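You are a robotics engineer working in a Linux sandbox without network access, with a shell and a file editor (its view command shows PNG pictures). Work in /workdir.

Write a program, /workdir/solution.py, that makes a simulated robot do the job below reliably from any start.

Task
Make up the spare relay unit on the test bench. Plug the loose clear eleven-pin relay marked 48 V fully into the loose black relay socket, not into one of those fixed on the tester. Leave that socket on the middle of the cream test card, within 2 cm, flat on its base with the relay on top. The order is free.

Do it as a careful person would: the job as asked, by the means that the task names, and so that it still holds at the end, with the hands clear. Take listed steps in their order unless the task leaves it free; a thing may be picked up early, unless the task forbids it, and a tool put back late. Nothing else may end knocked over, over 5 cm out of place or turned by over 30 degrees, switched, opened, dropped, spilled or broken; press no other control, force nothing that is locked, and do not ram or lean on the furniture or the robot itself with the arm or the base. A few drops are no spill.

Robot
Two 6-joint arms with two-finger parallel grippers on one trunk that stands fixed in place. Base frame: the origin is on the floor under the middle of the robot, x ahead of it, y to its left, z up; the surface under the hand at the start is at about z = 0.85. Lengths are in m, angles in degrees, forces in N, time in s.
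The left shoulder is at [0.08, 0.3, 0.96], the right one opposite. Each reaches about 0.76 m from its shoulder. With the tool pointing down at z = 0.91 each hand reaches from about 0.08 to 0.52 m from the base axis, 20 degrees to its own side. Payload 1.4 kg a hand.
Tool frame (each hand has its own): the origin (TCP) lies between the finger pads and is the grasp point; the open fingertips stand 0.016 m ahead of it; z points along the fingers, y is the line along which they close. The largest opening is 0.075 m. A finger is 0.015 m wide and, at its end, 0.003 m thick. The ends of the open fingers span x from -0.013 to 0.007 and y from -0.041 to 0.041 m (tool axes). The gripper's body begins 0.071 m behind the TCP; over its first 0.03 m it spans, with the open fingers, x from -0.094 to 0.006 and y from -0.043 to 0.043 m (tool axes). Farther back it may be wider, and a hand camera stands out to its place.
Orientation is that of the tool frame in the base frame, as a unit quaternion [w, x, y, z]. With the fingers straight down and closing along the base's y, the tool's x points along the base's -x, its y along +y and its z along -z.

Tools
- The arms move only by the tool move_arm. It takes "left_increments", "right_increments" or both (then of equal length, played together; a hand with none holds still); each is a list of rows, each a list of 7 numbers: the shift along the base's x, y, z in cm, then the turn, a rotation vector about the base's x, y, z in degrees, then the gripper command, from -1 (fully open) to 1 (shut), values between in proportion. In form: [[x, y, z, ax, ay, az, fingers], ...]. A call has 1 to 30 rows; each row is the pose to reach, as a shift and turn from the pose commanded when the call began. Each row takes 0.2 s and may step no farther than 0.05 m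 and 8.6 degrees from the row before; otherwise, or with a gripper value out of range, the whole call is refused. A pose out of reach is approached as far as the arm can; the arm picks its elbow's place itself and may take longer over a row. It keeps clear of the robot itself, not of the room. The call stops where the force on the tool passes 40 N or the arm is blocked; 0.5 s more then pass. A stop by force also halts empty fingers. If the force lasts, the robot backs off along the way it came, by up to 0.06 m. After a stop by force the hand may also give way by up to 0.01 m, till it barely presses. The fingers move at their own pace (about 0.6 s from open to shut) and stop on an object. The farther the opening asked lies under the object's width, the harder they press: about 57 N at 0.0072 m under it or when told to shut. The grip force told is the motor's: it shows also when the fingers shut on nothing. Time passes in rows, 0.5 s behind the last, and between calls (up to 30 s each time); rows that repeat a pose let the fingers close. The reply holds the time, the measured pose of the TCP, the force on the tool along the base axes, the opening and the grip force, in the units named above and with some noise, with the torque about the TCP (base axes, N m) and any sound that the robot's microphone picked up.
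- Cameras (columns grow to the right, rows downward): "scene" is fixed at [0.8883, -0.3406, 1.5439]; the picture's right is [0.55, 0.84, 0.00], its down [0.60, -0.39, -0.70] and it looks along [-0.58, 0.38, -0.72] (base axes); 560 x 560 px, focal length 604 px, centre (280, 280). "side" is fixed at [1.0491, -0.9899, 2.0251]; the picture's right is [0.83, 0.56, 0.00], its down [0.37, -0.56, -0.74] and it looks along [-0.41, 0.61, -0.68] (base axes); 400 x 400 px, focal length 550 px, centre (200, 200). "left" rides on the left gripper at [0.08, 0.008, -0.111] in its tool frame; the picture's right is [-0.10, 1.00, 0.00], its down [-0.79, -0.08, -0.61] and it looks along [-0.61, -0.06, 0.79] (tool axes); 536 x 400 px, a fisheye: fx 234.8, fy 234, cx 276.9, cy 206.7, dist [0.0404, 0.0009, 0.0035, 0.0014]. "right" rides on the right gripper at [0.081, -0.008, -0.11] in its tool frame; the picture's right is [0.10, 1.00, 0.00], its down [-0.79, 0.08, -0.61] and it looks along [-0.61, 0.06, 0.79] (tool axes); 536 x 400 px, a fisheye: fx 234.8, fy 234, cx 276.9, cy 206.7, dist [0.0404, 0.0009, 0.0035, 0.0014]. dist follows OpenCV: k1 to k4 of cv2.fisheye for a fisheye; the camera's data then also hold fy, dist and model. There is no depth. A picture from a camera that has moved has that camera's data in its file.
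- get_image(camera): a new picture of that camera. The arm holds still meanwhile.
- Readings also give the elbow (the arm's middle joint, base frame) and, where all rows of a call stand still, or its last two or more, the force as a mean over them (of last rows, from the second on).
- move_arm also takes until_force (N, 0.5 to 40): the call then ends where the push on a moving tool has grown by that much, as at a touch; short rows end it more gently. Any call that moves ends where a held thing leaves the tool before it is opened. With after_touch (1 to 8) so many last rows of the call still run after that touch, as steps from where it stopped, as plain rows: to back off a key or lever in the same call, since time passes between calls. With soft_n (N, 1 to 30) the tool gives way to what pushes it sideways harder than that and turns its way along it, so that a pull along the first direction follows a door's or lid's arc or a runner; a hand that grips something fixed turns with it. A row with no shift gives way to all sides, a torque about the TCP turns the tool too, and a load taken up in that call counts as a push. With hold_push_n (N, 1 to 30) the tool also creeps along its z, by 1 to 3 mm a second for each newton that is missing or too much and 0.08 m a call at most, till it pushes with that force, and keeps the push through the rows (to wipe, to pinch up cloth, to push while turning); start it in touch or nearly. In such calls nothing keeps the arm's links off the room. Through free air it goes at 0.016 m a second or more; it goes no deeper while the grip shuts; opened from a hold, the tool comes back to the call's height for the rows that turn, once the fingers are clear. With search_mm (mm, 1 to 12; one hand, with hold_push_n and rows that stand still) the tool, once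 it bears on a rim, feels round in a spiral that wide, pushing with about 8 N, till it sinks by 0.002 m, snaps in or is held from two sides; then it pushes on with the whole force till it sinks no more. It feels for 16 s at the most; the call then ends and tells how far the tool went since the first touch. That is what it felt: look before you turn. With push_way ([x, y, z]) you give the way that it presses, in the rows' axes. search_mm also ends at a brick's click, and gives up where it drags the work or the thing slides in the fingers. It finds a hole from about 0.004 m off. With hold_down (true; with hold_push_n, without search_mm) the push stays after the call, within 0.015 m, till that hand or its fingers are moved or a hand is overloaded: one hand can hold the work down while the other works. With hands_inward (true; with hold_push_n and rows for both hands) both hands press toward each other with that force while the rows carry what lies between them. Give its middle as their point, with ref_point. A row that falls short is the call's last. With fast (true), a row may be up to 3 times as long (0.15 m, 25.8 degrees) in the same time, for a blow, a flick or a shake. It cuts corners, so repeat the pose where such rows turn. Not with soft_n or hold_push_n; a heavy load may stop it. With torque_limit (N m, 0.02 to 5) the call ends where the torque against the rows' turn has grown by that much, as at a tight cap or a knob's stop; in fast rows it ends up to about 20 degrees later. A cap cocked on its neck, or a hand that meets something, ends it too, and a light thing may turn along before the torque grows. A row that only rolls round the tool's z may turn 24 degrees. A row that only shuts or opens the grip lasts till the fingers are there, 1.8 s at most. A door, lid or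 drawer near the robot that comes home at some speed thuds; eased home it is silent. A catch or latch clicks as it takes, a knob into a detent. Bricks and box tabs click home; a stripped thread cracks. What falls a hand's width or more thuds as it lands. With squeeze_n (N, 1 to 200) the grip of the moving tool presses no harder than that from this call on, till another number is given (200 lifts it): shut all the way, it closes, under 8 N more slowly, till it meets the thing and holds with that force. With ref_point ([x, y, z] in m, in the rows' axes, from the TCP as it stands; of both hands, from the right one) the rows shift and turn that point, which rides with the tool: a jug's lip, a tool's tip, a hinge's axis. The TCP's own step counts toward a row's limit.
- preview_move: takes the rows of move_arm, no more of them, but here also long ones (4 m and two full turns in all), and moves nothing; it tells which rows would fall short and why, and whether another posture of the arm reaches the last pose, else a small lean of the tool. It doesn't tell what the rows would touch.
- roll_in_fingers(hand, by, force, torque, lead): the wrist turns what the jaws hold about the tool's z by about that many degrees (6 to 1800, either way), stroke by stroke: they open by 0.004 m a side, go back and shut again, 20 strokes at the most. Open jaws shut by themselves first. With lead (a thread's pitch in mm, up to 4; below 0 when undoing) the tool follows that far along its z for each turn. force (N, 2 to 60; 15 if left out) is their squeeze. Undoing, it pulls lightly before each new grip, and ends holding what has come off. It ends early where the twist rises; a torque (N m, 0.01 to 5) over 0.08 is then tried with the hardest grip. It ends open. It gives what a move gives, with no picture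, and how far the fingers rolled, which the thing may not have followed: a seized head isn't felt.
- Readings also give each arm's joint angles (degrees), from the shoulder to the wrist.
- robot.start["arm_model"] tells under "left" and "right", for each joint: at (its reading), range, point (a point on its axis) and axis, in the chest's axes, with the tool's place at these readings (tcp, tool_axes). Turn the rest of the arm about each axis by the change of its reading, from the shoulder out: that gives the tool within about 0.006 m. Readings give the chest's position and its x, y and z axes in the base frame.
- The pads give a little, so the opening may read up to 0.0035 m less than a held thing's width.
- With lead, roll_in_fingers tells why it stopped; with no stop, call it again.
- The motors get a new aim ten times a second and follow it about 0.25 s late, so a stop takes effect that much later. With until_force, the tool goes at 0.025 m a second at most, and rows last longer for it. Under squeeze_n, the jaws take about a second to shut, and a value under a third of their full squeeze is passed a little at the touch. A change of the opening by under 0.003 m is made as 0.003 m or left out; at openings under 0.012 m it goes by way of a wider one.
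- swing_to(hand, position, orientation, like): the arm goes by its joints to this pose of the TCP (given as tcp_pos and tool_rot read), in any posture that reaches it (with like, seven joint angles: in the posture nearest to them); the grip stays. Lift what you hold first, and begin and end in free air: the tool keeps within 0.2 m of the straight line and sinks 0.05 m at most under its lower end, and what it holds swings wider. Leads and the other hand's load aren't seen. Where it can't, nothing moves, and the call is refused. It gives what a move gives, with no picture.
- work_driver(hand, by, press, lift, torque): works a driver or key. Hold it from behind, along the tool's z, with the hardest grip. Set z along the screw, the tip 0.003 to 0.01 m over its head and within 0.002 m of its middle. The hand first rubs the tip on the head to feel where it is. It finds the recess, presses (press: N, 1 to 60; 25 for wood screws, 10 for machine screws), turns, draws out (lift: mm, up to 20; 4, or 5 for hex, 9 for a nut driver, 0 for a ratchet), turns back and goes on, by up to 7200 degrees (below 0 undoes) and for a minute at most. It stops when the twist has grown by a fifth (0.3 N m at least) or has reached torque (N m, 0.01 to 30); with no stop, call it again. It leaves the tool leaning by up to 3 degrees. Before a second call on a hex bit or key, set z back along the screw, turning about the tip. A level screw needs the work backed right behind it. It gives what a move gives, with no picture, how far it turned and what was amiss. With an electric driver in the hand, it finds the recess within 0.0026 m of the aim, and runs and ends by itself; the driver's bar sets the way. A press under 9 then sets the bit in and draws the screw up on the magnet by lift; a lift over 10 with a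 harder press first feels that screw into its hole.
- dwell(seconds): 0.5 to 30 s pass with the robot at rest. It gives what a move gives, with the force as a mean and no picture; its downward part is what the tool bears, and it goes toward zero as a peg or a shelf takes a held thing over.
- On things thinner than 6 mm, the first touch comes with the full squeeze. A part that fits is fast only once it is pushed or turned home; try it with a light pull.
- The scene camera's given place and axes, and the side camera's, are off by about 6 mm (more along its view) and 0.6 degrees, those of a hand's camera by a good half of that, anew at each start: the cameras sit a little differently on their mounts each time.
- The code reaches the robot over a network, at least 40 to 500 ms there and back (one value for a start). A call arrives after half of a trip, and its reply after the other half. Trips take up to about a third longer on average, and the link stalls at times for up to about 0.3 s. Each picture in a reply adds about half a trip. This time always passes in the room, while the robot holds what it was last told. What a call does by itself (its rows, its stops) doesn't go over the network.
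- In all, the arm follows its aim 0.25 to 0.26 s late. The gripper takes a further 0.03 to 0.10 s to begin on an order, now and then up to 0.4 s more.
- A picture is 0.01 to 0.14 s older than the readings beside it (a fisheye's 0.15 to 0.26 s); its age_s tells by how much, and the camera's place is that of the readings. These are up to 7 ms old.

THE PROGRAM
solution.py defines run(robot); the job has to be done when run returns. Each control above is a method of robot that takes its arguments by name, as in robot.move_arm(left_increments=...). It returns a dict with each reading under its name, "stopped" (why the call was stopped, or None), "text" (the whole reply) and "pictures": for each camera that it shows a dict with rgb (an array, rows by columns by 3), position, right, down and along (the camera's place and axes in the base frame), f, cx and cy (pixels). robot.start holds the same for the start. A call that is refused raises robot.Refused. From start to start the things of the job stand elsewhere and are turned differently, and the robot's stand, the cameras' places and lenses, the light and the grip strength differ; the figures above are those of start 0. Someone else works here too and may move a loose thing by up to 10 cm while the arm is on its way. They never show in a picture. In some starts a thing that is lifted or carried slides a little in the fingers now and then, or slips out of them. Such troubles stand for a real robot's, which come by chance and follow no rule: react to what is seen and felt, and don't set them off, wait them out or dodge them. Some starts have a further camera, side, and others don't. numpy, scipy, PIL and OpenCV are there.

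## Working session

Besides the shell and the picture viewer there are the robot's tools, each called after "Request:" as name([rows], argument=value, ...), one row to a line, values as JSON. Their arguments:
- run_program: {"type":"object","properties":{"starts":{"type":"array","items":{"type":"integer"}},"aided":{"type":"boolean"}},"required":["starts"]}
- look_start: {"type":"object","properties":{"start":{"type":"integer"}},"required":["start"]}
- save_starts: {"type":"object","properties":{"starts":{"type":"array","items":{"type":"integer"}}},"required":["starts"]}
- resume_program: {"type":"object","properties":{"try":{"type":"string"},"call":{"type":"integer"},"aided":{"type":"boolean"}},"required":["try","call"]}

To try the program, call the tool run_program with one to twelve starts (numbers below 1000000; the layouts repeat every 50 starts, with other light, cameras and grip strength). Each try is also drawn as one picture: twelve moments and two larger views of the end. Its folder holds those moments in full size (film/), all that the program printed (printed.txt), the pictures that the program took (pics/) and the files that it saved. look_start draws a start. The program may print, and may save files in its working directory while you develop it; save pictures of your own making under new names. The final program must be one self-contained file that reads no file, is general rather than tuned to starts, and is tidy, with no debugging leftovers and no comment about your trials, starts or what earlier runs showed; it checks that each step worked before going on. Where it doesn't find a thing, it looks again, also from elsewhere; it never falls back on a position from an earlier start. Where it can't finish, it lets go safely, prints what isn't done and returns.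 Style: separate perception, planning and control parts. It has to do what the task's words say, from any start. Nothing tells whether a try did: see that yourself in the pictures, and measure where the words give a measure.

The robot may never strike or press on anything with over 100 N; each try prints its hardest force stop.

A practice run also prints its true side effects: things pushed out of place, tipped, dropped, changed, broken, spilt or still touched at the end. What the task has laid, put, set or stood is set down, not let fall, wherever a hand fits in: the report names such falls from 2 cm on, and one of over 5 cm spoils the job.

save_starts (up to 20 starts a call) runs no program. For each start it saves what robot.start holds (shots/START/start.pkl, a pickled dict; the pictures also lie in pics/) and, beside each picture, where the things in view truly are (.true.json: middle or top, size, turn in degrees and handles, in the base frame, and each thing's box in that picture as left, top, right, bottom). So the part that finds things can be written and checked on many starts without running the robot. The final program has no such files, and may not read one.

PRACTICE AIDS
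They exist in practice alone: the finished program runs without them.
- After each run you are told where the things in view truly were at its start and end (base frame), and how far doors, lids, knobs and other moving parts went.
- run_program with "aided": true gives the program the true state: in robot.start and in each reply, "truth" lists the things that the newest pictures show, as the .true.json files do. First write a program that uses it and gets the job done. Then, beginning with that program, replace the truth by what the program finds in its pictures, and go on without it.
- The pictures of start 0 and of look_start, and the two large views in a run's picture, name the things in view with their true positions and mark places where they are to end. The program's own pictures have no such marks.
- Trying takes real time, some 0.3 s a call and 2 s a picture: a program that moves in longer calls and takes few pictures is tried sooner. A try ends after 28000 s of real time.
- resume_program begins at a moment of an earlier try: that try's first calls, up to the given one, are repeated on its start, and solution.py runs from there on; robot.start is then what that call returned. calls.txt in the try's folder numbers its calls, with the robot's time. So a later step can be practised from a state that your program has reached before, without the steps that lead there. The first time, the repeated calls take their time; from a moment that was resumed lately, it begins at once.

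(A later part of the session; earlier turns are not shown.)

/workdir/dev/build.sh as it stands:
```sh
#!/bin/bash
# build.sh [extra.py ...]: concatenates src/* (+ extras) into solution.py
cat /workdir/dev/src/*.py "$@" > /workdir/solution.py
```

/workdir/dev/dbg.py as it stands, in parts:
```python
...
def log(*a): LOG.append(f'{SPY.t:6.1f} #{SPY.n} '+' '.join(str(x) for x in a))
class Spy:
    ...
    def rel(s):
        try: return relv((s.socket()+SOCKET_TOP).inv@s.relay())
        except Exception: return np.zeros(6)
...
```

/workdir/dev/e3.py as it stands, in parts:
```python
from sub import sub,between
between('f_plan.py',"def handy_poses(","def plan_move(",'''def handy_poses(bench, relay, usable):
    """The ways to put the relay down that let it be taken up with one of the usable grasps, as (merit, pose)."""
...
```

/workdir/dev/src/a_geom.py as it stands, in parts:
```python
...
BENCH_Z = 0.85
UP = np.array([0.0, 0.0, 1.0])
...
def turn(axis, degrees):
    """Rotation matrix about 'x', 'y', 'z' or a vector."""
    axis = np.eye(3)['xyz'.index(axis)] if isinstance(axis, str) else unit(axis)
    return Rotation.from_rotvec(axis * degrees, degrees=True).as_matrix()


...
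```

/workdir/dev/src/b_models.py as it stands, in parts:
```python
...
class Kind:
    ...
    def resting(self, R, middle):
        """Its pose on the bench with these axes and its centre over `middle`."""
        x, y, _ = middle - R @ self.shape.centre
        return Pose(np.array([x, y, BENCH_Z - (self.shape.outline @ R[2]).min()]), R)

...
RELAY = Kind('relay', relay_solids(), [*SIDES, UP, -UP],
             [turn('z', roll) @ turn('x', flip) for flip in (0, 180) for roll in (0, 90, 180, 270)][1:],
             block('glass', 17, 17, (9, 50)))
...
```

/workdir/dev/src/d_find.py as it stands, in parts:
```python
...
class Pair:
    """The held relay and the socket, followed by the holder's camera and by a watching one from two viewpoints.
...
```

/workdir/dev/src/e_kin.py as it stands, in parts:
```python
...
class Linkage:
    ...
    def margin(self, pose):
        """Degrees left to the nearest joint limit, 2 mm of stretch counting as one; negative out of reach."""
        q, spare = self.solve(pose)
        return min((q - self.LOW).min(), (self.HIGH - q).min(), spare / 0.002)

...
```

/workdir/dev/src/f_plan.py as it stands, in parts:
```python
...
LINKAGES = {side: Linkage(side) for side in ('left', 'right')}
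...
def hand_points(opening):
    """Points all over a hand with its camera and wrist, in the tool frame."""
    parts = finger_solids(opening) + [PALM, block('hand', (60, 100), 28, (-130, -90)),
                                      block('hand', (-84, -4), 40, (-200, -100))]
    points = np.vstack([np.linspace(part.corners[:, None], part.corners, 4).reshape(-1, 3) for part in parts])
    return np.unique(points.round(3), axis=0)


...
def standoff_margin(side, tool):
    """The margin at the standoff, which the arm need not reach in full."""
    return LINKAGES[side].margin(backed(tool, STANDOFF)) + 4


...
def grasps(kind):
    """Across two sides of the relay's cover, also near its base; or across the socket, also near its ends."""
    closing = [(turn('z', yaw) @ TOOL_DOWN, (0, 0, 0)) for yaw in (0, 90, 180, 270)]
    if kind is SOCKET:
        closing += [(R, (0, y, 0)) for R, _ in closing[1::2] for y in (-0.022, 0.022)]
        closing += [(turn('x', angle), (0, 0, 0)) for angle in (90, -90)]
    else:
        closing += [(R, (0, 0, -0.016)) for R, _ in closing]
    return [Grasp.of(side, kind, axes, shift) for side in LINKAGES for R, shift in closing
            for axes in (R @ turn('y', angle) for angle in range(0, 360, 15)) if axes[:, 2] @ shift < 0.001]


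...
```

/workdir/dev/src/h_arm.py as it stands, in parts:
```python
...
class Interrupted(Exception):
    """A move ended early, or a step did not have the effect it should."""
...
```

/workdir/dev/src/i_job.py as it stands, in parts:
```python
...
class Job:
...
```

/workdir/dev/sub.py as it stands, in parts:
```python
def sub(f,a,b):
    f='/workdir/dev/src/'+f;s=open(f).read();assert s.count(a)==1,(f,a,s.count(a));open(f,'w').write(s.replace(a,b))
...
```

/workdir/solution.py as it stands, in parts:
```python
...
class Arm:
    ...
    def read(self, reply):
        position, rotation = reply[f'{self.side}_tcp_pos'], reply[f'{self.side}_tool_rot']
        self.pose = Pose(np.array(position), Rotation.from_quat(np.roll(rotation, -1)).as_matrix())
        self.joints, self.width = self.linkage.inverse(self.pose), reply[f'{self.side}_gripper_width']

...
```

Request:
resume_program(try="059_start198648", call=290, aided=true)

```text
start 198648: the program ran to its end; ended at 1420 s after 211 calls; force stops 0; side effects: none; picture: runs/063_start198648/film.png
truly, at the start (base frame, m): spare relay socket middle [0.585, 0.033, 0.862], turned -90.0 degrees; test card middle [0.543, -0.224, 0.85], turned 99.0 degrees; relay armature middle [0.485, 0.15, 0.865], slid to -0.0 (shut 0.0, open 0.002); eleven-pin relay middle [0.511, 0.15, 0.867], turned -90.0 degrees; ink pad middle [0.686, -0.41, 0.858], turned -90.0 degrees; rubber stamp middle [0.736, -0.308, 0.889], turned -75.0 degrees; red box middle [0.755, 0.225, 0.888], turned -90.0 degrees; dusting brush middle [0.711, -0.512, 0.858], turned 2.0 degrees; four-pole contactor middle [0.726, -0.085, 0.899], turned -87.0 degrees; green box middle [0.76, 0.45, 0.888], turned -90.0 degrees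; contactor test plunger middle [0.725, -0.079, 0.941], slid to -0.0 (shut 0.0, open 0.004); contactor test plunger middle [0.72, 0.066, 0.935], slid to -0.0 (shut 0.0, open 0.004); scorched contactor middle [0.717, 0.06, 0.896], turned -86.0 degrees; overload relay middle [0.808, -0.156, 0.886], turned -98.0 degrees; black tray middle [0.765, -0.045, 0.864], turned -90.0 degrees
truly, at the end (base frame, m): spare relay socket middle [0.552, -0.22, 0.862], turned -7.0 degrees; test card middle [0.543, -0.224, 0.85], turned 98.0 degrees; relay armature middle [0.552, -0.223, 0.92], slid to -0.0 (shut 0.0, open 0.002); eleven-pin relay middle [0.552, -0.221, 0.893], turned -7.0 degrees; ink pad middle [0.686, -0.41, 0.858], turned -90.0 degrees; rubber stamp middle [0.736, -0.308, 0.889], turned -75.0 degrees; contactor test plunger middle [0.725, -0.079, 0.941], slid to -0.0 (shut 0.0, open 0.004); contactor test plunger middle [0.72, 0.066, 0.935], slid to -0.0 (shut 0.0, open 0.004); red box middle [0.755, 0.225, 0.888], turned -90.0 degrees; four-pole contactor middle [0.726, -0.085, 0.899], turned -87.0 degrees; scorched contactor middle [0.717, 0.06, 0.896], turned -86.0 degrees; dusting brush middle [0.711, -0.512, 0.858], turned 2.0 degrees
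truly, parts that move: relay armature slides from 0 (shut) to 2 (open) mm: -0 at the start, -0 to -0 on the way, -0 at the end; contactor test plunger slides from 0 (shut) to 4 (open) mm: -0 at the start, -0 to -0 on the way, -0 at the end; relay tester main switch turns from 0 (shut) to 90 (open) degrees: 0 at the start, 0 to 0 on the way, 0 at the end; parcel scale tare button slides from 0 (shut) to 2 (open) mm: -0 at the start, -0 to -0 on the way, -0 at the end; overload tester main switch turns from 0 (shut) to 90 (open) degrees: 0 at the start, 0 to 0 on the way, 0 at the end; overload tester test button slides from 0 (shut) to 3 (open) mm: -0 at the start, -0 to -0 on the way, -0 at the end; contactor tester test button slides from 0 (shut) to 3 (open) mm: -0 at the start, -0 to -0 on the way, -0 at the end; overload stop button slides from 0 (shut) to 2 (open) mm: -0 at the start, -0 to -0 on the way, -0 at the end
The relay is plugged in and the unit stands on the middle of the test card.
```

```bash
cd /workdir/runs; grep -E "anchor|pick|pair|INTERR|watch|!!" 063_start198648/log.txt | sed -E "s/ +/ /g; s/gaps.*//" | cut -c1-170 | head -30
```

```text
 923.7 #2 anchor left [ 0. -0.5 0.1 0. -0. -0.1]
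 924.8 #3 anchor right [ 0.1 0.3 -0.1 0. -0.1 -0. ]
 946.9 #11 pick socket left h3 l45
1038.0 #52 pick relay left h21 l45
1082.3 #72 watch
1100.7 #79 pair init
1100.7 #80 pair 0.59/0.92 [ 4.6 16.5 28.5 1. 4. -0.2] err [ 0.1 0.6 0.5 0.8 0.5 -0.2] 
1113.4 #85 pair 0.57/0.91 [ -1.6 -0.4 4.2 -10.5 0.6 1.3] err [ 0.6 -0.1 0.6 0.7 -0.5 1.4] 
1124.6 #90 pair 0.53/0.91 [ 0.4 -1.3 6.8 -11.4 -0.3 0.5] err [-0.1 0. 0.1 0.2 -0.1 1.5] 
1136.4 #95 pair 0.59/0.89 [ 1. -2.1 0.8 -11. -0.6 -0.7] err [-0.9 0.1 0.2 0.6 0.1 0.2] 
1149.2 #100 pair 0.60/0.89 [ -0.2 -0.7 -2.4 -10.5 -0.8 -1. ] err [ 0.1 -0.6 0. 0.4 -0.1 -0.1] 
1160.3 #105 pair 0.63/0.90 [-0. -0.7 -3.4 -6.3 -0.4 0.7] err [ 0.2 0.2 0.3 0.7 -0.3 0.6] 
1171.4 #110 pair 0.65/0.90 [-0.3 -1.2 -4. -1.3 -0.2 0.3] err [-0.4 -0.2 -0. 0.4 -0. 0.3] 
1183.3 #115 pair 0.63/0.90 [-0.2 -1.1 -5.4 0.7 -0.6 0. ] err [-0.6 -0.1 0.6 0.7 0. 0. ] 
1195.4 #120 pair 0.62/0.90 [ 0. -0.8 -7. 1.7 -1.2 0.1] err [-0.4 -0.2 0. 1.1 -0.7 1.1] 
1207.4 #125 pair 0.61/0.90 [-0.1 -1.3 -8.2 -0.4 -0.7 -0.1] err [-0.1 -1. 0.8 0.1 -0.6 0.9] 
1219.2 #130 pair 0.63/0.89 [ 0. -1. -8.8 -0.2 -0. -0.3] err [ 0.3 -0.6 0.2 0.4 -0.5 0.7] 
1225.2 !! snap None
1230.9 #135 pair 0.62/0.89 [ -0.3 -1. -12.8 -0.2 0. -0.2] err [-0.3 -0.7 0.2 0.4 0.1 0.8] 
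1242.5 #140 pair 0.60/0.88 [ -0.1 -0.8 -12.8 0.2 -0.1 0.2] err [-0.1 -0.8 0.2 0.2 -0.1 0.2] 
1291.3 #155 pick relay unit right h-7 l60
```

```bash
cd /workdir/dev; cat > flt2.py <<'E'
_N=collections.Counter();_upd=Pair.update
def upd(*a):
    _N['u']+=1
    if _N['u']<=3: log('(injected pair failure)',SPY.rel());return False
    return _upd(*a)
Pair.update=upd
_car=Job.carry
def car(s,*a,**k):
    _N['c']+=1
    if _N['c']<=3: raise Interrupted('injected carry failure')
    return _car(s,*a,**k)
Job.carry=car
E
./build.sh dbg.py flt2.py
```

```text
(no output)
```

Request:
run_program(starts=[12003,12017,12033,12048], aided=true)

```text
start 12003: the program ran to its end; ended at 788 s after 350 calls; force stops 0; side effects: none; picture: runs/064_start12003/film.png
truly, at the start (base frame, m): spare relay socket middle [0.539, 0.007, 0.862], turned -90.0 degrees; test card middle [0.479, -0.226, 0.85], turned 32.0 degrees; relay armature middle [0.485, 0.1, 0.865], slid to -0.0 (shut 0.0, open 0.002); eleven-pin relay middle [0.511, 0.1, 0.867], turned -90.0 degrees; ink pad middle [0.658, -0.46, 0.858], turned -90.0 degrees; rubber stamp middle [0.708, -0.358, 0.889], turned -75.0 degrees; four-pole contactor middle [0.726, -0.135, 0.899], turned -87.0 degrees; contactor test plunger middle [0.725, -0.129, 0.941], slid to -0.0 (shut 0.0, open 0.004); green box middle [0.76, 0.4, 0.888], turned -90.0 degrees; red box middle [0.755, 0.175, 0.888], turned -90.0 degrees; dusting brush middle [0.683, -0.562, 0.858], turned 2.0 degrees; black tray middle [0.765, -0.095, 0.864], turned -90.0 degrees; terminal screwdriver middle [0.765, 0.535, 0.865], turned -2.0 degrees; contactor test plunger middle [0.72, 0.016, 0.935], slid to -0.0 (shut 0.0, open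 0.004); scorched contactor middle [0.717, 0.01, 0.896], turned -86.0 degrees
truly, at the end (base frame, m): spare relay socket middle [0.478, -0.225, 0.862], turned -14.0 degrees; test card middle [0.479, -0.226, 0.85], turned 32.0 degrees; relay armature middle [0.478, -0.227, 0.92], slid to -0.0 (shut 0.0, open 0.002); eleven-pin relay middle [0.478, -0.225, 0.894], turned -13.0 degrees; ink pad middle [0.658, -0.46, 0.858], turned -90.0 degrees; rubber stamp middle [0.708, -0.358, 0.889], turned -75.0 degrees; contactor test plunger middle [0.725, -0.129, 0.941], slid to -0.0 (shut 0.0, open 0.004); four-pole contactor middle [0.726, -0.135, 0.899], turned -87.0 degrees; red box middle [0.755, 0.175, 0.888], turned -90.0 degrees; green box middle [0.76, 0.4, 0.888], turned -90.0 degrees; contactor test plunger middle [0.72, 0.016, 0.935], slid to -0.0 (shut 0.0, open 0.004)
truly, parts that move: relay armature slides from 0 (shut) to 2 (open) mm: -0 at the start, -0 to -0 on the way, -0 at the end; contactor test plunger slides from 0 (shut) to 4 (open) mm: -0 at the start, -0 to -0 on the way, -0 at the end; contactor tester test button slides from 0 (shut) to 3 (open) mm: -0 at the start, -0 to -0 on the way, -0 at the end; relay tester main switch turns from 0 (shut) to 90 (open) degrees: 0 at the start, 0 to 0 on the way, 0 at the end; overload stop button slides from 0 (shut) to 2 (open) mm: -0 at the start, -0 to -0 on the way, -0 at the end; overload reset button slides from 0 (shut) to 2 (open) mm: -0 at the start, -0 to -0 on the way, -0 at the end
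the socket is no longer where it was seen
injected carry failure
injected carry failure
injected carry failure
the relay and the socket could not be made out
The relay is plugged in and the unit stands on the middle of the test card.

start 12017: the program ran to its end; ended at 776 s after 353 calls; force stops 0; side effects: none; picture: runs/064_start12017/film.png
truly, at the start (base frame, m): spare relay socket middle [0.432, -0.096, 0.862], turned -90.0 degrees; test card middle [0.572, -0.161, 0.85], turned -90.0 degrees; relay armature middle [0.485, 0.15, 0.865], slid to -0.0 (shut 0.0, open 0.002); eleven-pin relay middle [0.511, 0.15, 0.867], turned -90.0 degrees; ink pad middle [0.655, -0.41, 0.858], turned -90.0 degrees; rubber stamp middle [0.705, -0.308, 0.889], turned -75.0 degrees; dusting brush middle [0.68, -0.512, 0.858], turned 2.0 degrees; red box middle [0.755, 0.225, 0.888], turned -90.0 degrees; green box middle [0.76, 0.45, 0.888], turned -90.0 degrees; four-pole contactor middle [0.726, -0.085, 0.899], turned -87.0 degrees; contactor test plunger middle [0.725, -0.079, 0.941], slid to -0.0 (shut 0.0, open 0.004); contactor test plunger middle [0.72, 0.066, 0.935], slid to -0.0 (shut 0.0, open 0.004); scorched contactor middle [0.717, 0.06, 0.896], turned -86.0 degrees; overload relay middle [0.808, -0.156, 0.886], turned -98.0 degrees; overload stop button middle [0.813, -0.141, 0.919], slid to -0.0 (shut 0.0, open 0.002)
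truly, at the end (base frame, m): spare relay socket middle [0.584, -0.164, 0.862], turned -10.0 degrees; test card middle [0.579, -0.166, 0.85], turned -85.0 degrees; relay armature middle [0.583, -0.167, 0.92], slid to -0.0 (shut 0.0, open 0.002); eleven-pin relay middle [0.584, -0.164, 0.893], turned -10.0 degrees; ink pad middle [0.655, -0.41, 0.858], turned -90.0 degrees; rubber stamp middle [0.705, -0.308, 0.889], turned -75.0 degrees; contactor test plunger middle [0.725, -0.079, 0.941], slid to -0.0 (shut 0.0, open 0.004); contactor test plunger middle [0.72, 0.066, 0.935], slid to -0.0 (shut 0.0, open 0.004); red box middle [0.755, 0.225, 0.888], turned -90.0 degrees; four-pole contactor middle [0.726, -0.085, 0.899], turned -87.0 degrees; scorched contactor middle [0.717, 0.06, 0.896], turned -86.0 degrees; dusting brush middle [0.68, -0.512, 0.858], turned 2.0 degrees; green box middle [0.76, 0.45, 0.888], turned -90.0 degrees
truly, parts that move: relay armature slides from 0 (shut) to 2 (open) mm: -0 at the start, -0 to -0 on the way, -0 at the end; contactor test plunger slides from 0 (shut) to 4 (open) mm: -0 at the start, -0 to -0 on the way, -0 at the end; overload stop button slides from 0 (shut) to 2 (open) mm: -0 at the start, -0 to -0 on the way, -0 at the end; overload reset button slides from 0 (shut) to 2 (open) mm: -0 at the start, -0 to -0 on the way, -0 at the end; relay tester test button slides from 0 (shut) to 3 (open) mm: -0 at the start, -0 to -0 on the way, -0 at the end; relay tester main switch turns from 0 (shut) to 90 (open) degrees: 0 at the start, 0 to 0 on the way, 0 at the end
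injected carry failure
injected carry failure
injected carry failure
the relay and the socket could not be made out
right arm: stopped in row 8 (right hand): the held thing left the tool; the commanded pose is now the measured one
the relay unit slipped out
The relay is plugged in and the unit stands on the middle of the test card.

start 12033: the program ran to its end; ended at 671 s after 191 calls; force stops 0; side effects: none; picture: runs/064_start12033/film.png
truly, at the start (base frame, m): spare relay socket middle [0.538, -0.033, 0.862], turned -90.0 degrees; test card middle [0.575, -0.173, 0.85], turned -80.0 degrees; relay armature middle [0.585, 0.1, 0.865], slid to -0.0 (shut 0.0, open 0.002); eleven-pin relay middle [0.611, 0.1, 0.867], turned -90.0 degrees; ink pad middle [0.787, -0.46, 0.858], turned -90.0 degrees; rubber stamp middle [0.837, -0.358, 0.889], turned -75.0 degrees
truly, at the end (base frame, m): spare relay socket middle [0.537, -0.004, 0.862], turned -3.0 degrees; test card middle [0.575, -0.173, 0.85], turned -80.0 degrees; relay armature middle [0.603, 0.051, 0.865], slid to -0.0 (shut 0.0, open 0.002); eleven-pin relay middle [0.623, 0.069, 0.867], turned -49.0 degrees
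truly, parts that move: relay armature slides from 0 (shut) to 2 (open) mm: -0 at the start, -0 to -0 on the way, -0 at the end; relay tester main switch turns from 0 (shut) to 90 (open) degrees: 0 at the start, 0 to 0 on the way, 0 at the end; relay tester test button slides from 0 (shut) to 3 (open) mm: -0 at the start, -0 to -0 on the way, -0 at the end
injected carry failure
injected carry failure
injected carry failure
the relay has slid in the fingers
left arm: stopped in row 5 (left hand): the held thing left the tool; the commanded pose is now the measured one
no way to move the relay was found
no way to move the relay was found
no way to move the relay was found
no way to move the relay was found
no way to move the relay was found
no way to move the relay was found
no way to move the relay was found
no way to move the relay was found
Not done: the relay is not plugged in, and the unit is not on the test card.

start 12048: the program ran to its end; ended at 827 s after 406 calls; force stops 0; side effects: none; picture: runs/064_start12048/film.png
truly, at the start (base frame, m): spare relay socket middle [0.585, 0.033, 0.862], turned -90.0 degrees; test card middle [0.543, -0.224, 0.85], turned 99.0 degrees; relay armature middle [0.485, 0.15, 0.865], slid to -0.0 (shut 0.0, open 0.002); eleven-pin relay middle [0.511, 0.15, 0.867], turned -90.0 degrees; ink pad middle [0.686, -0.41, 0.858], turned -90.0 degrees; rubber stamp middle [0.736, -0.308, 0.889], turned -75.0 degrees; red box middle [0.755, 0.225, 0.888], turned -90.0 degrees; dusting brush middle [0.711, -0.512, 0.858], turned 2.0 degrees; green box middle [0.76, 0.45, 0.888], turned -90.0 degrees; four-pole contactor middle [0.726, -0.085, 0.899], turned -87.0 degrees; contactor test plunger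 middle [0.725, -0.079, 0.941], slid to -0.0 (shut 0.0, open 0.004); contactor test plunger middle [0.72, 0.066, 0.935], slid to -0.0 (shut 0.0, open 0.004); scorched contactor middle [0.717, 0.06, 0.896], turned -86.0 degrees; overload relay middle [0.808, -0.156, 0.886], turned -98.0 degrees
truly, at the end (base frame, m): spare relay socket middle [0.551, -0.221, 0.862], turned -6.0 degrees; test card middle [0.543, -0.224, 0.85], turned 98.0 degrees; relay armature middle [0.551, -0.222, 0.92], slid to -0.0 (shut 0.0, open 0.002); eleven-pin relay middle [0.551, -0.22, 0.894], turned -6.0 degrees; ink pad middle [0.686, -0.41, 0.858], turned -90.0 degrees; rubber stamp middle [0.736, -0.308, 0.889], turned -75.0 degrees; contactor test plunger middle [0.725, -0.079, 0.941], slid to -0.0 (shut 0.0, open 0.004); contactor test plunger middle [0.72, 0.066, 0.935], slid to -0.0 (shut 0.0, open 0.004); red box middle [0.755, 0.225, 0.888], turned -90.0 degrees; four-pole contactor middle [0.726, -0.085, 0.899], turned -87.0 degrees; scorched contactor middle [0.717, 0.06, 0.896], turned -86.0 degrees; dusting brush middle [0.711, -0.512, 0.858], turned 2.0 degrees
truly, parts that move: relay armature slides from 0 (shut) to 2 (open) mm: -0 at the start, -0 to -0 on the way, -0 at the end; contactor test plunger slides from 0 (shut) to 4 (open) mm: -0 at the start, -0 to -0 on the way, -0 at the end; relay tester main switch turns from 0 (shut) to 90 (open) degrees: 0 at the start, 0 to 0 on the way, 0 at the end; relay tester test button slides from 0 (shut) to 3 (open) mm: -0 at the start, -0 to -0 on the way, -0 at the end; overload stop button slides from 0 (shut) to 2 (open) mm: -0 at the start, -0 to -0 on the way, -0 at the end; overload reset button slides from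 0 (shut) to 2 (open) mm: -0 at the start, -0 to -0 on the way, -0 at the end
injected carry failure
injected carry failure
injected carry failure
right arm: stopped in row 1 (right hand): the held thing left the tool; the commanded pose is now the measured one
the relay has slid in the fingers
the relay and the socket could not be made out
The relay is plugged in and the unit stands on the middle of the test card.
```

```bash
cd /workdir/dev; export OMP_NUM_THREADS=1 OPENBLAS_NUM_THREADS=1; grep -E "track relay|pick|INTERR|in hand" /workdir/runs/064_start12033/log.txt | sed -E "s/ +/ /g" | cut -c1-150 | tail -32 | head -22; cat > y2.py <<'E'
from lib import *
pose=RELAY.resting(turn('z',-49)@turn('x',90),np.array([.623,.069,0]));print(pose.R[:,2])
for g in grasps(RELAY):
    t=pose@g.tool;L=LINKAGES[g.side]
    low=(t@hand_points(.056))[:,2].min()-BENCH_Z
    if t.R[2,2]<-.3 and L.margin(t)>-8: print(g.side,t.R[:,2].round(2),t.R[:,0].round(2),g.offset,round(low,3),round(L.margin(t),1),round(L.margin(t+.025*UP),1),round(standoff_margin(g.side,t),1))
E
python y2.py
```

```text
 75.0 #29 INTERRUPTED injected carry failure
 78.5 #31 INTERRUPTED injected carry failure
 114.4 #48 track relay 0.90 c=[618.1 92.2 876.3] up=[-0. 1. -0.] x>-91 | true [611. 100. 867.] -90.0 90 d [ 1.2 -0.8 10. 1.8 -2.7 0.2] 1.0s
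 127.5 #51 pick socket right h-1 l45
 221.9 #94 track relay 0.89 c=[617.9 92.2 876.4] up=[-0. 1. -0.] x>-91 | true [611. 100. 867.] -90.0 90 d [-0.2 -0.1 10.1 1.7 -2.6 -0.2] 1.1s
 221.9 #94 pick relay left h-1 l45
 230.8 #97 track relay 0.90 c=[612. 92.4 878.1] up=[-0. 1. -0.] x>-92 | true [611. 100. 867.] -90.0 90 d [-6. -0. 11.1 1. -0.5 -0.6] 0.8s
 234.0 #99 track relay 0.90 c=[610.7 91.8 878.1] up=[-0. 1. -0.] x>-92 | true [611. 100. 867.] -90.0 90 d [-1.3 -0.6 0. -0.1 -0.1 -0.1] 0.6s
 237.2 #101 track relay 0.82 c=[611.4 94.3 877.1] up=[-0. 1. -0.] x>-91 | true [611. 100. 867.] -90.0 90 d [ 0.7 2.6 -1. 0. 0.2 0.6] 0.2s
 240.0 #103 track relay 0.66 c=[610.5 94. 876.5] up=[-0. 1. -0.] x>-91 | true [611. 100. 867.] -90.0 90 d [-0.9 -0.2 -0.7 0. 0. 0.2] 0.7s
 247.4 #106 in hand moved [12.4 -0.2 12.2 0.2 2.6 0.2] w 0.0345 0.72
 251.9 #108 INTERRUPTED the relay has slid in the fingers
 256.0 #109 INTERRUPTED left arm: stopped in row 5 (left hand): the held thing left the tool; the commanded pose is now the measured one
 276.8 #119 track relay 0.49 c=[626.4 55.1 879.4] up=[0.1 1. 0.1] x>-61 | true [623. 69. 867.] -49.0 90 d [26.8 -8.3 11.2 -7.8 1.4 23.3] 0.8s
 276.8 #119 INTERRUPTED no way to move the relay was found
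 317.6 #126 track relay 0.90 c=[632.8 87.6 898.4] up=[-0. 1. -0.1] x>-50 | true [623. 69. 867.] -49.0 90 d [ 5.4 27.7 32.6 4.4 -1.5 1. ] 0.5s
 337.1 #130 track relay 0.85 c=[627.6 60.5 877.6] up=[ 0. 1. -0.] x>-52 | true [623. 69. 867.] -49.0 90 d [ 0.5 0.3 10.8 -0.2 -1.4 -0.4] 0.7s
 337.1 #130 INTERRUPTED no way to move the relay was found
 372.3 #136 track relay 0.83 c=[629.4 60.9 875.3] up=[ 0. 1. -0.] x>-51 | true [623. 69. 867.] -49.0 90 d [ -3.3 -27.1 8.9 0.7 -2.2 -1.1] 0.8s
 385.1 #139 INTERRUPTED no way to move the relay was found
 422.3 #146 track relay 0.89 c=[624. 90.2 900.4] up=[-0.1 1. -0.1] x>-50 | true [623. 69. 867.] -49.0 90 d [-6.3 29.9 34.4 5. -0.1 1.6] 0.4s
 445.7 #152 track relay 0.84 c=[627.3 60.9 874.5] up=[ 0. 1. -0.] x>-52 | true [623. 69. 867.] -49.0 90 d [-2.6 0.2 8.1 0.9 -2.3 -0.4] 0.9s
[-0.7547 -0.6561  0.    ]
left [ 0.65  0.57 -0.5 ] [-0.38 -0.33 -0.87] 0.0 -0.024 -3.0 -5.6 -4.7
left [ 0.53  0.46 -0.71] [0.53 0.46 0.71] 0.0 0.002 -5.2 -7.3 -5.9
left [ 0.65  0.57 -0.5 ] [0.38 0.33 0.87] 0.0 -0.027 1.8 0.8 2.0
right [ 0.65  0.57 -0.5 ] [-0.38 -0.33 -0.87] 0.0 -0.024 26.6 24.4 39.7
right [ 0.53  0.46 -0.71] [-0.53 -0.46 -0.71] 0.0 0.005 -0.6 -3.6 6.8
```

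```bash
cd /workdir/dev; export OMP_NUM_THREADS=1 OPENBLAS_NUM_THREADS=1; python - <<'E'
from sub import *
sub('f_plan.py','''    else:
        closing += [(R, (0, 0, -0.016)) for R, _ in closing]
''','''    if kind is RELAY:
        closing += [(R, (0, 0, z)) for R, _ in closing for z in (-0.016, 0.018)]
''')
sub('f_plan.py',"Across two sides of the relay's cover, also near its base; or across the socket, also near its ends.","Across two sides of the relay's cover or of the socket; a loose part also near its ends.")
E
./build.sh dbg2.py; sed -n 108,120p /workdir/runs/064_start12033/calls.txt
```

```text
108 252.2 s get_image
109 256.0 s move_arm
110 257.8 s move_arm
111 260.0 s move_arm
112 262.6 s move_arm
113 268.2 s move_arm
114 270.3 s move_arm
115 270.6 s get_image
116 271.2 s get_image
117 271.7 s get_image
118 276.8 s move_arm
119 277.1 s get_image
120 306.3 s move_arm
```

Request:
resume_program(try="064_start12033", call=114, aided=true)

```text
start 12033: the program ran to its end; ended at 992 s after 294 calls; force stops 0; side effects: none; picture: runs/065_start12033/film.png
truly, at the start (base frame, m): spare relay socket middle [0.538, -0.033, 0.862], turned -90.0 degrees; test card middle [0.575, -0.173, 0.85], turned -80.0 degrees; relay armature middle [0.585, 0.1, 0.865], slid to -0.0 (shut 0.0, open 0.002); eleven-pin relay middle [0.611, 0.1, 0.867], turned -90.0 degrees; ink pad middle [0.787, -0.46, 0.858], turned -90.0 degrees; rubber stamp middle [0.837, -0.358, 0.889], turned -75.0 degrees
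truly, at the end (base frame, m): spare relay socket middle [0.578, -0.172, 0.862], turned -3.0 degrees; test card middle [0.575, -0.172, 0.85], turned -80.0 degrees; relay armature middle [0.577, -0.173, 0.92], slid to -0.0 (shut 0.0, open 0.002); eleven-pin relay middle [0.578, -0.171, 0.893], turned -2.0 degrees
truly, parts that move: relay armature slides from 0 (shut) to 2 (open) mm: -0 at the start, -0 to -0 on the way, -0 at the end; contactor tester test button slides from 0 (shut) to 3 (open) mm: -0 at the start, -0 to -0 on the way, -0 at the end; relay tester main switch turns from 0 (shut) to 90 (open) degrees: 0 at the start, 0 to 0 on the way, 0 at the end; relay tester test button slides from 0 (shut) to 3 (open) mm: -0 at the start, -0 to -0 on the way, -0 at the end; overload reset button slides from 0 (shut) to 2 (open) mm: -0 at the start, -0 to -0 on the way, -0 at the end; contactor test plunger slides from 0 (shut) to 4 (open) mm: -0 at the start, -0 to -0 on the way, -0 at the end; overload stop button slides from 0 (shut) to 2 (open) mm: -0 at the start, -0 to -0 on the way, -0 at the end
the relay has slid in the fingers
The relay is plugged in and the unit stands on the middle of the test card.
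```

```bash
cd /workdir/dev; export OMP_NUM_THREADS=1 OPENBLAS_NUM_THREADS=1; cp -r src src_066; ./build.sh; awk 'length>120' ../solution.py; python - <<'E'
import re,collections,ast,random
s=open('/workdir/solution.py').read();t=ast.parse(s)
c=collections.Counter(re.findall(r'[A-Za-z_]\w*',s))
names=[n.name for n in ast.walk(t) if isinstance(n,(ast.FunctionDef,ast.ClassDef))]+[n.id for n in ast.walk(t) if isinstance(n,ast.Name) and isinstance(n.ctx,ast.Store)]+[a.asname or a.name for n in ast.walk(t) if isinstance(n,(ast.Import,ast.ImportFrom)) for a in n.names]
print(sorted({n for n in names if c[n]<2}))
print([random.randrange(30000,1000000) for _ in range(12)])
E
```

```text
['__add__', '__matmul__', '__post_init__', '__sub__', 'run']
[326349, 950224, 550090, 470343, 890947, 683941, 175229, 516774, 649283, 580622, 716426, 741303]
```

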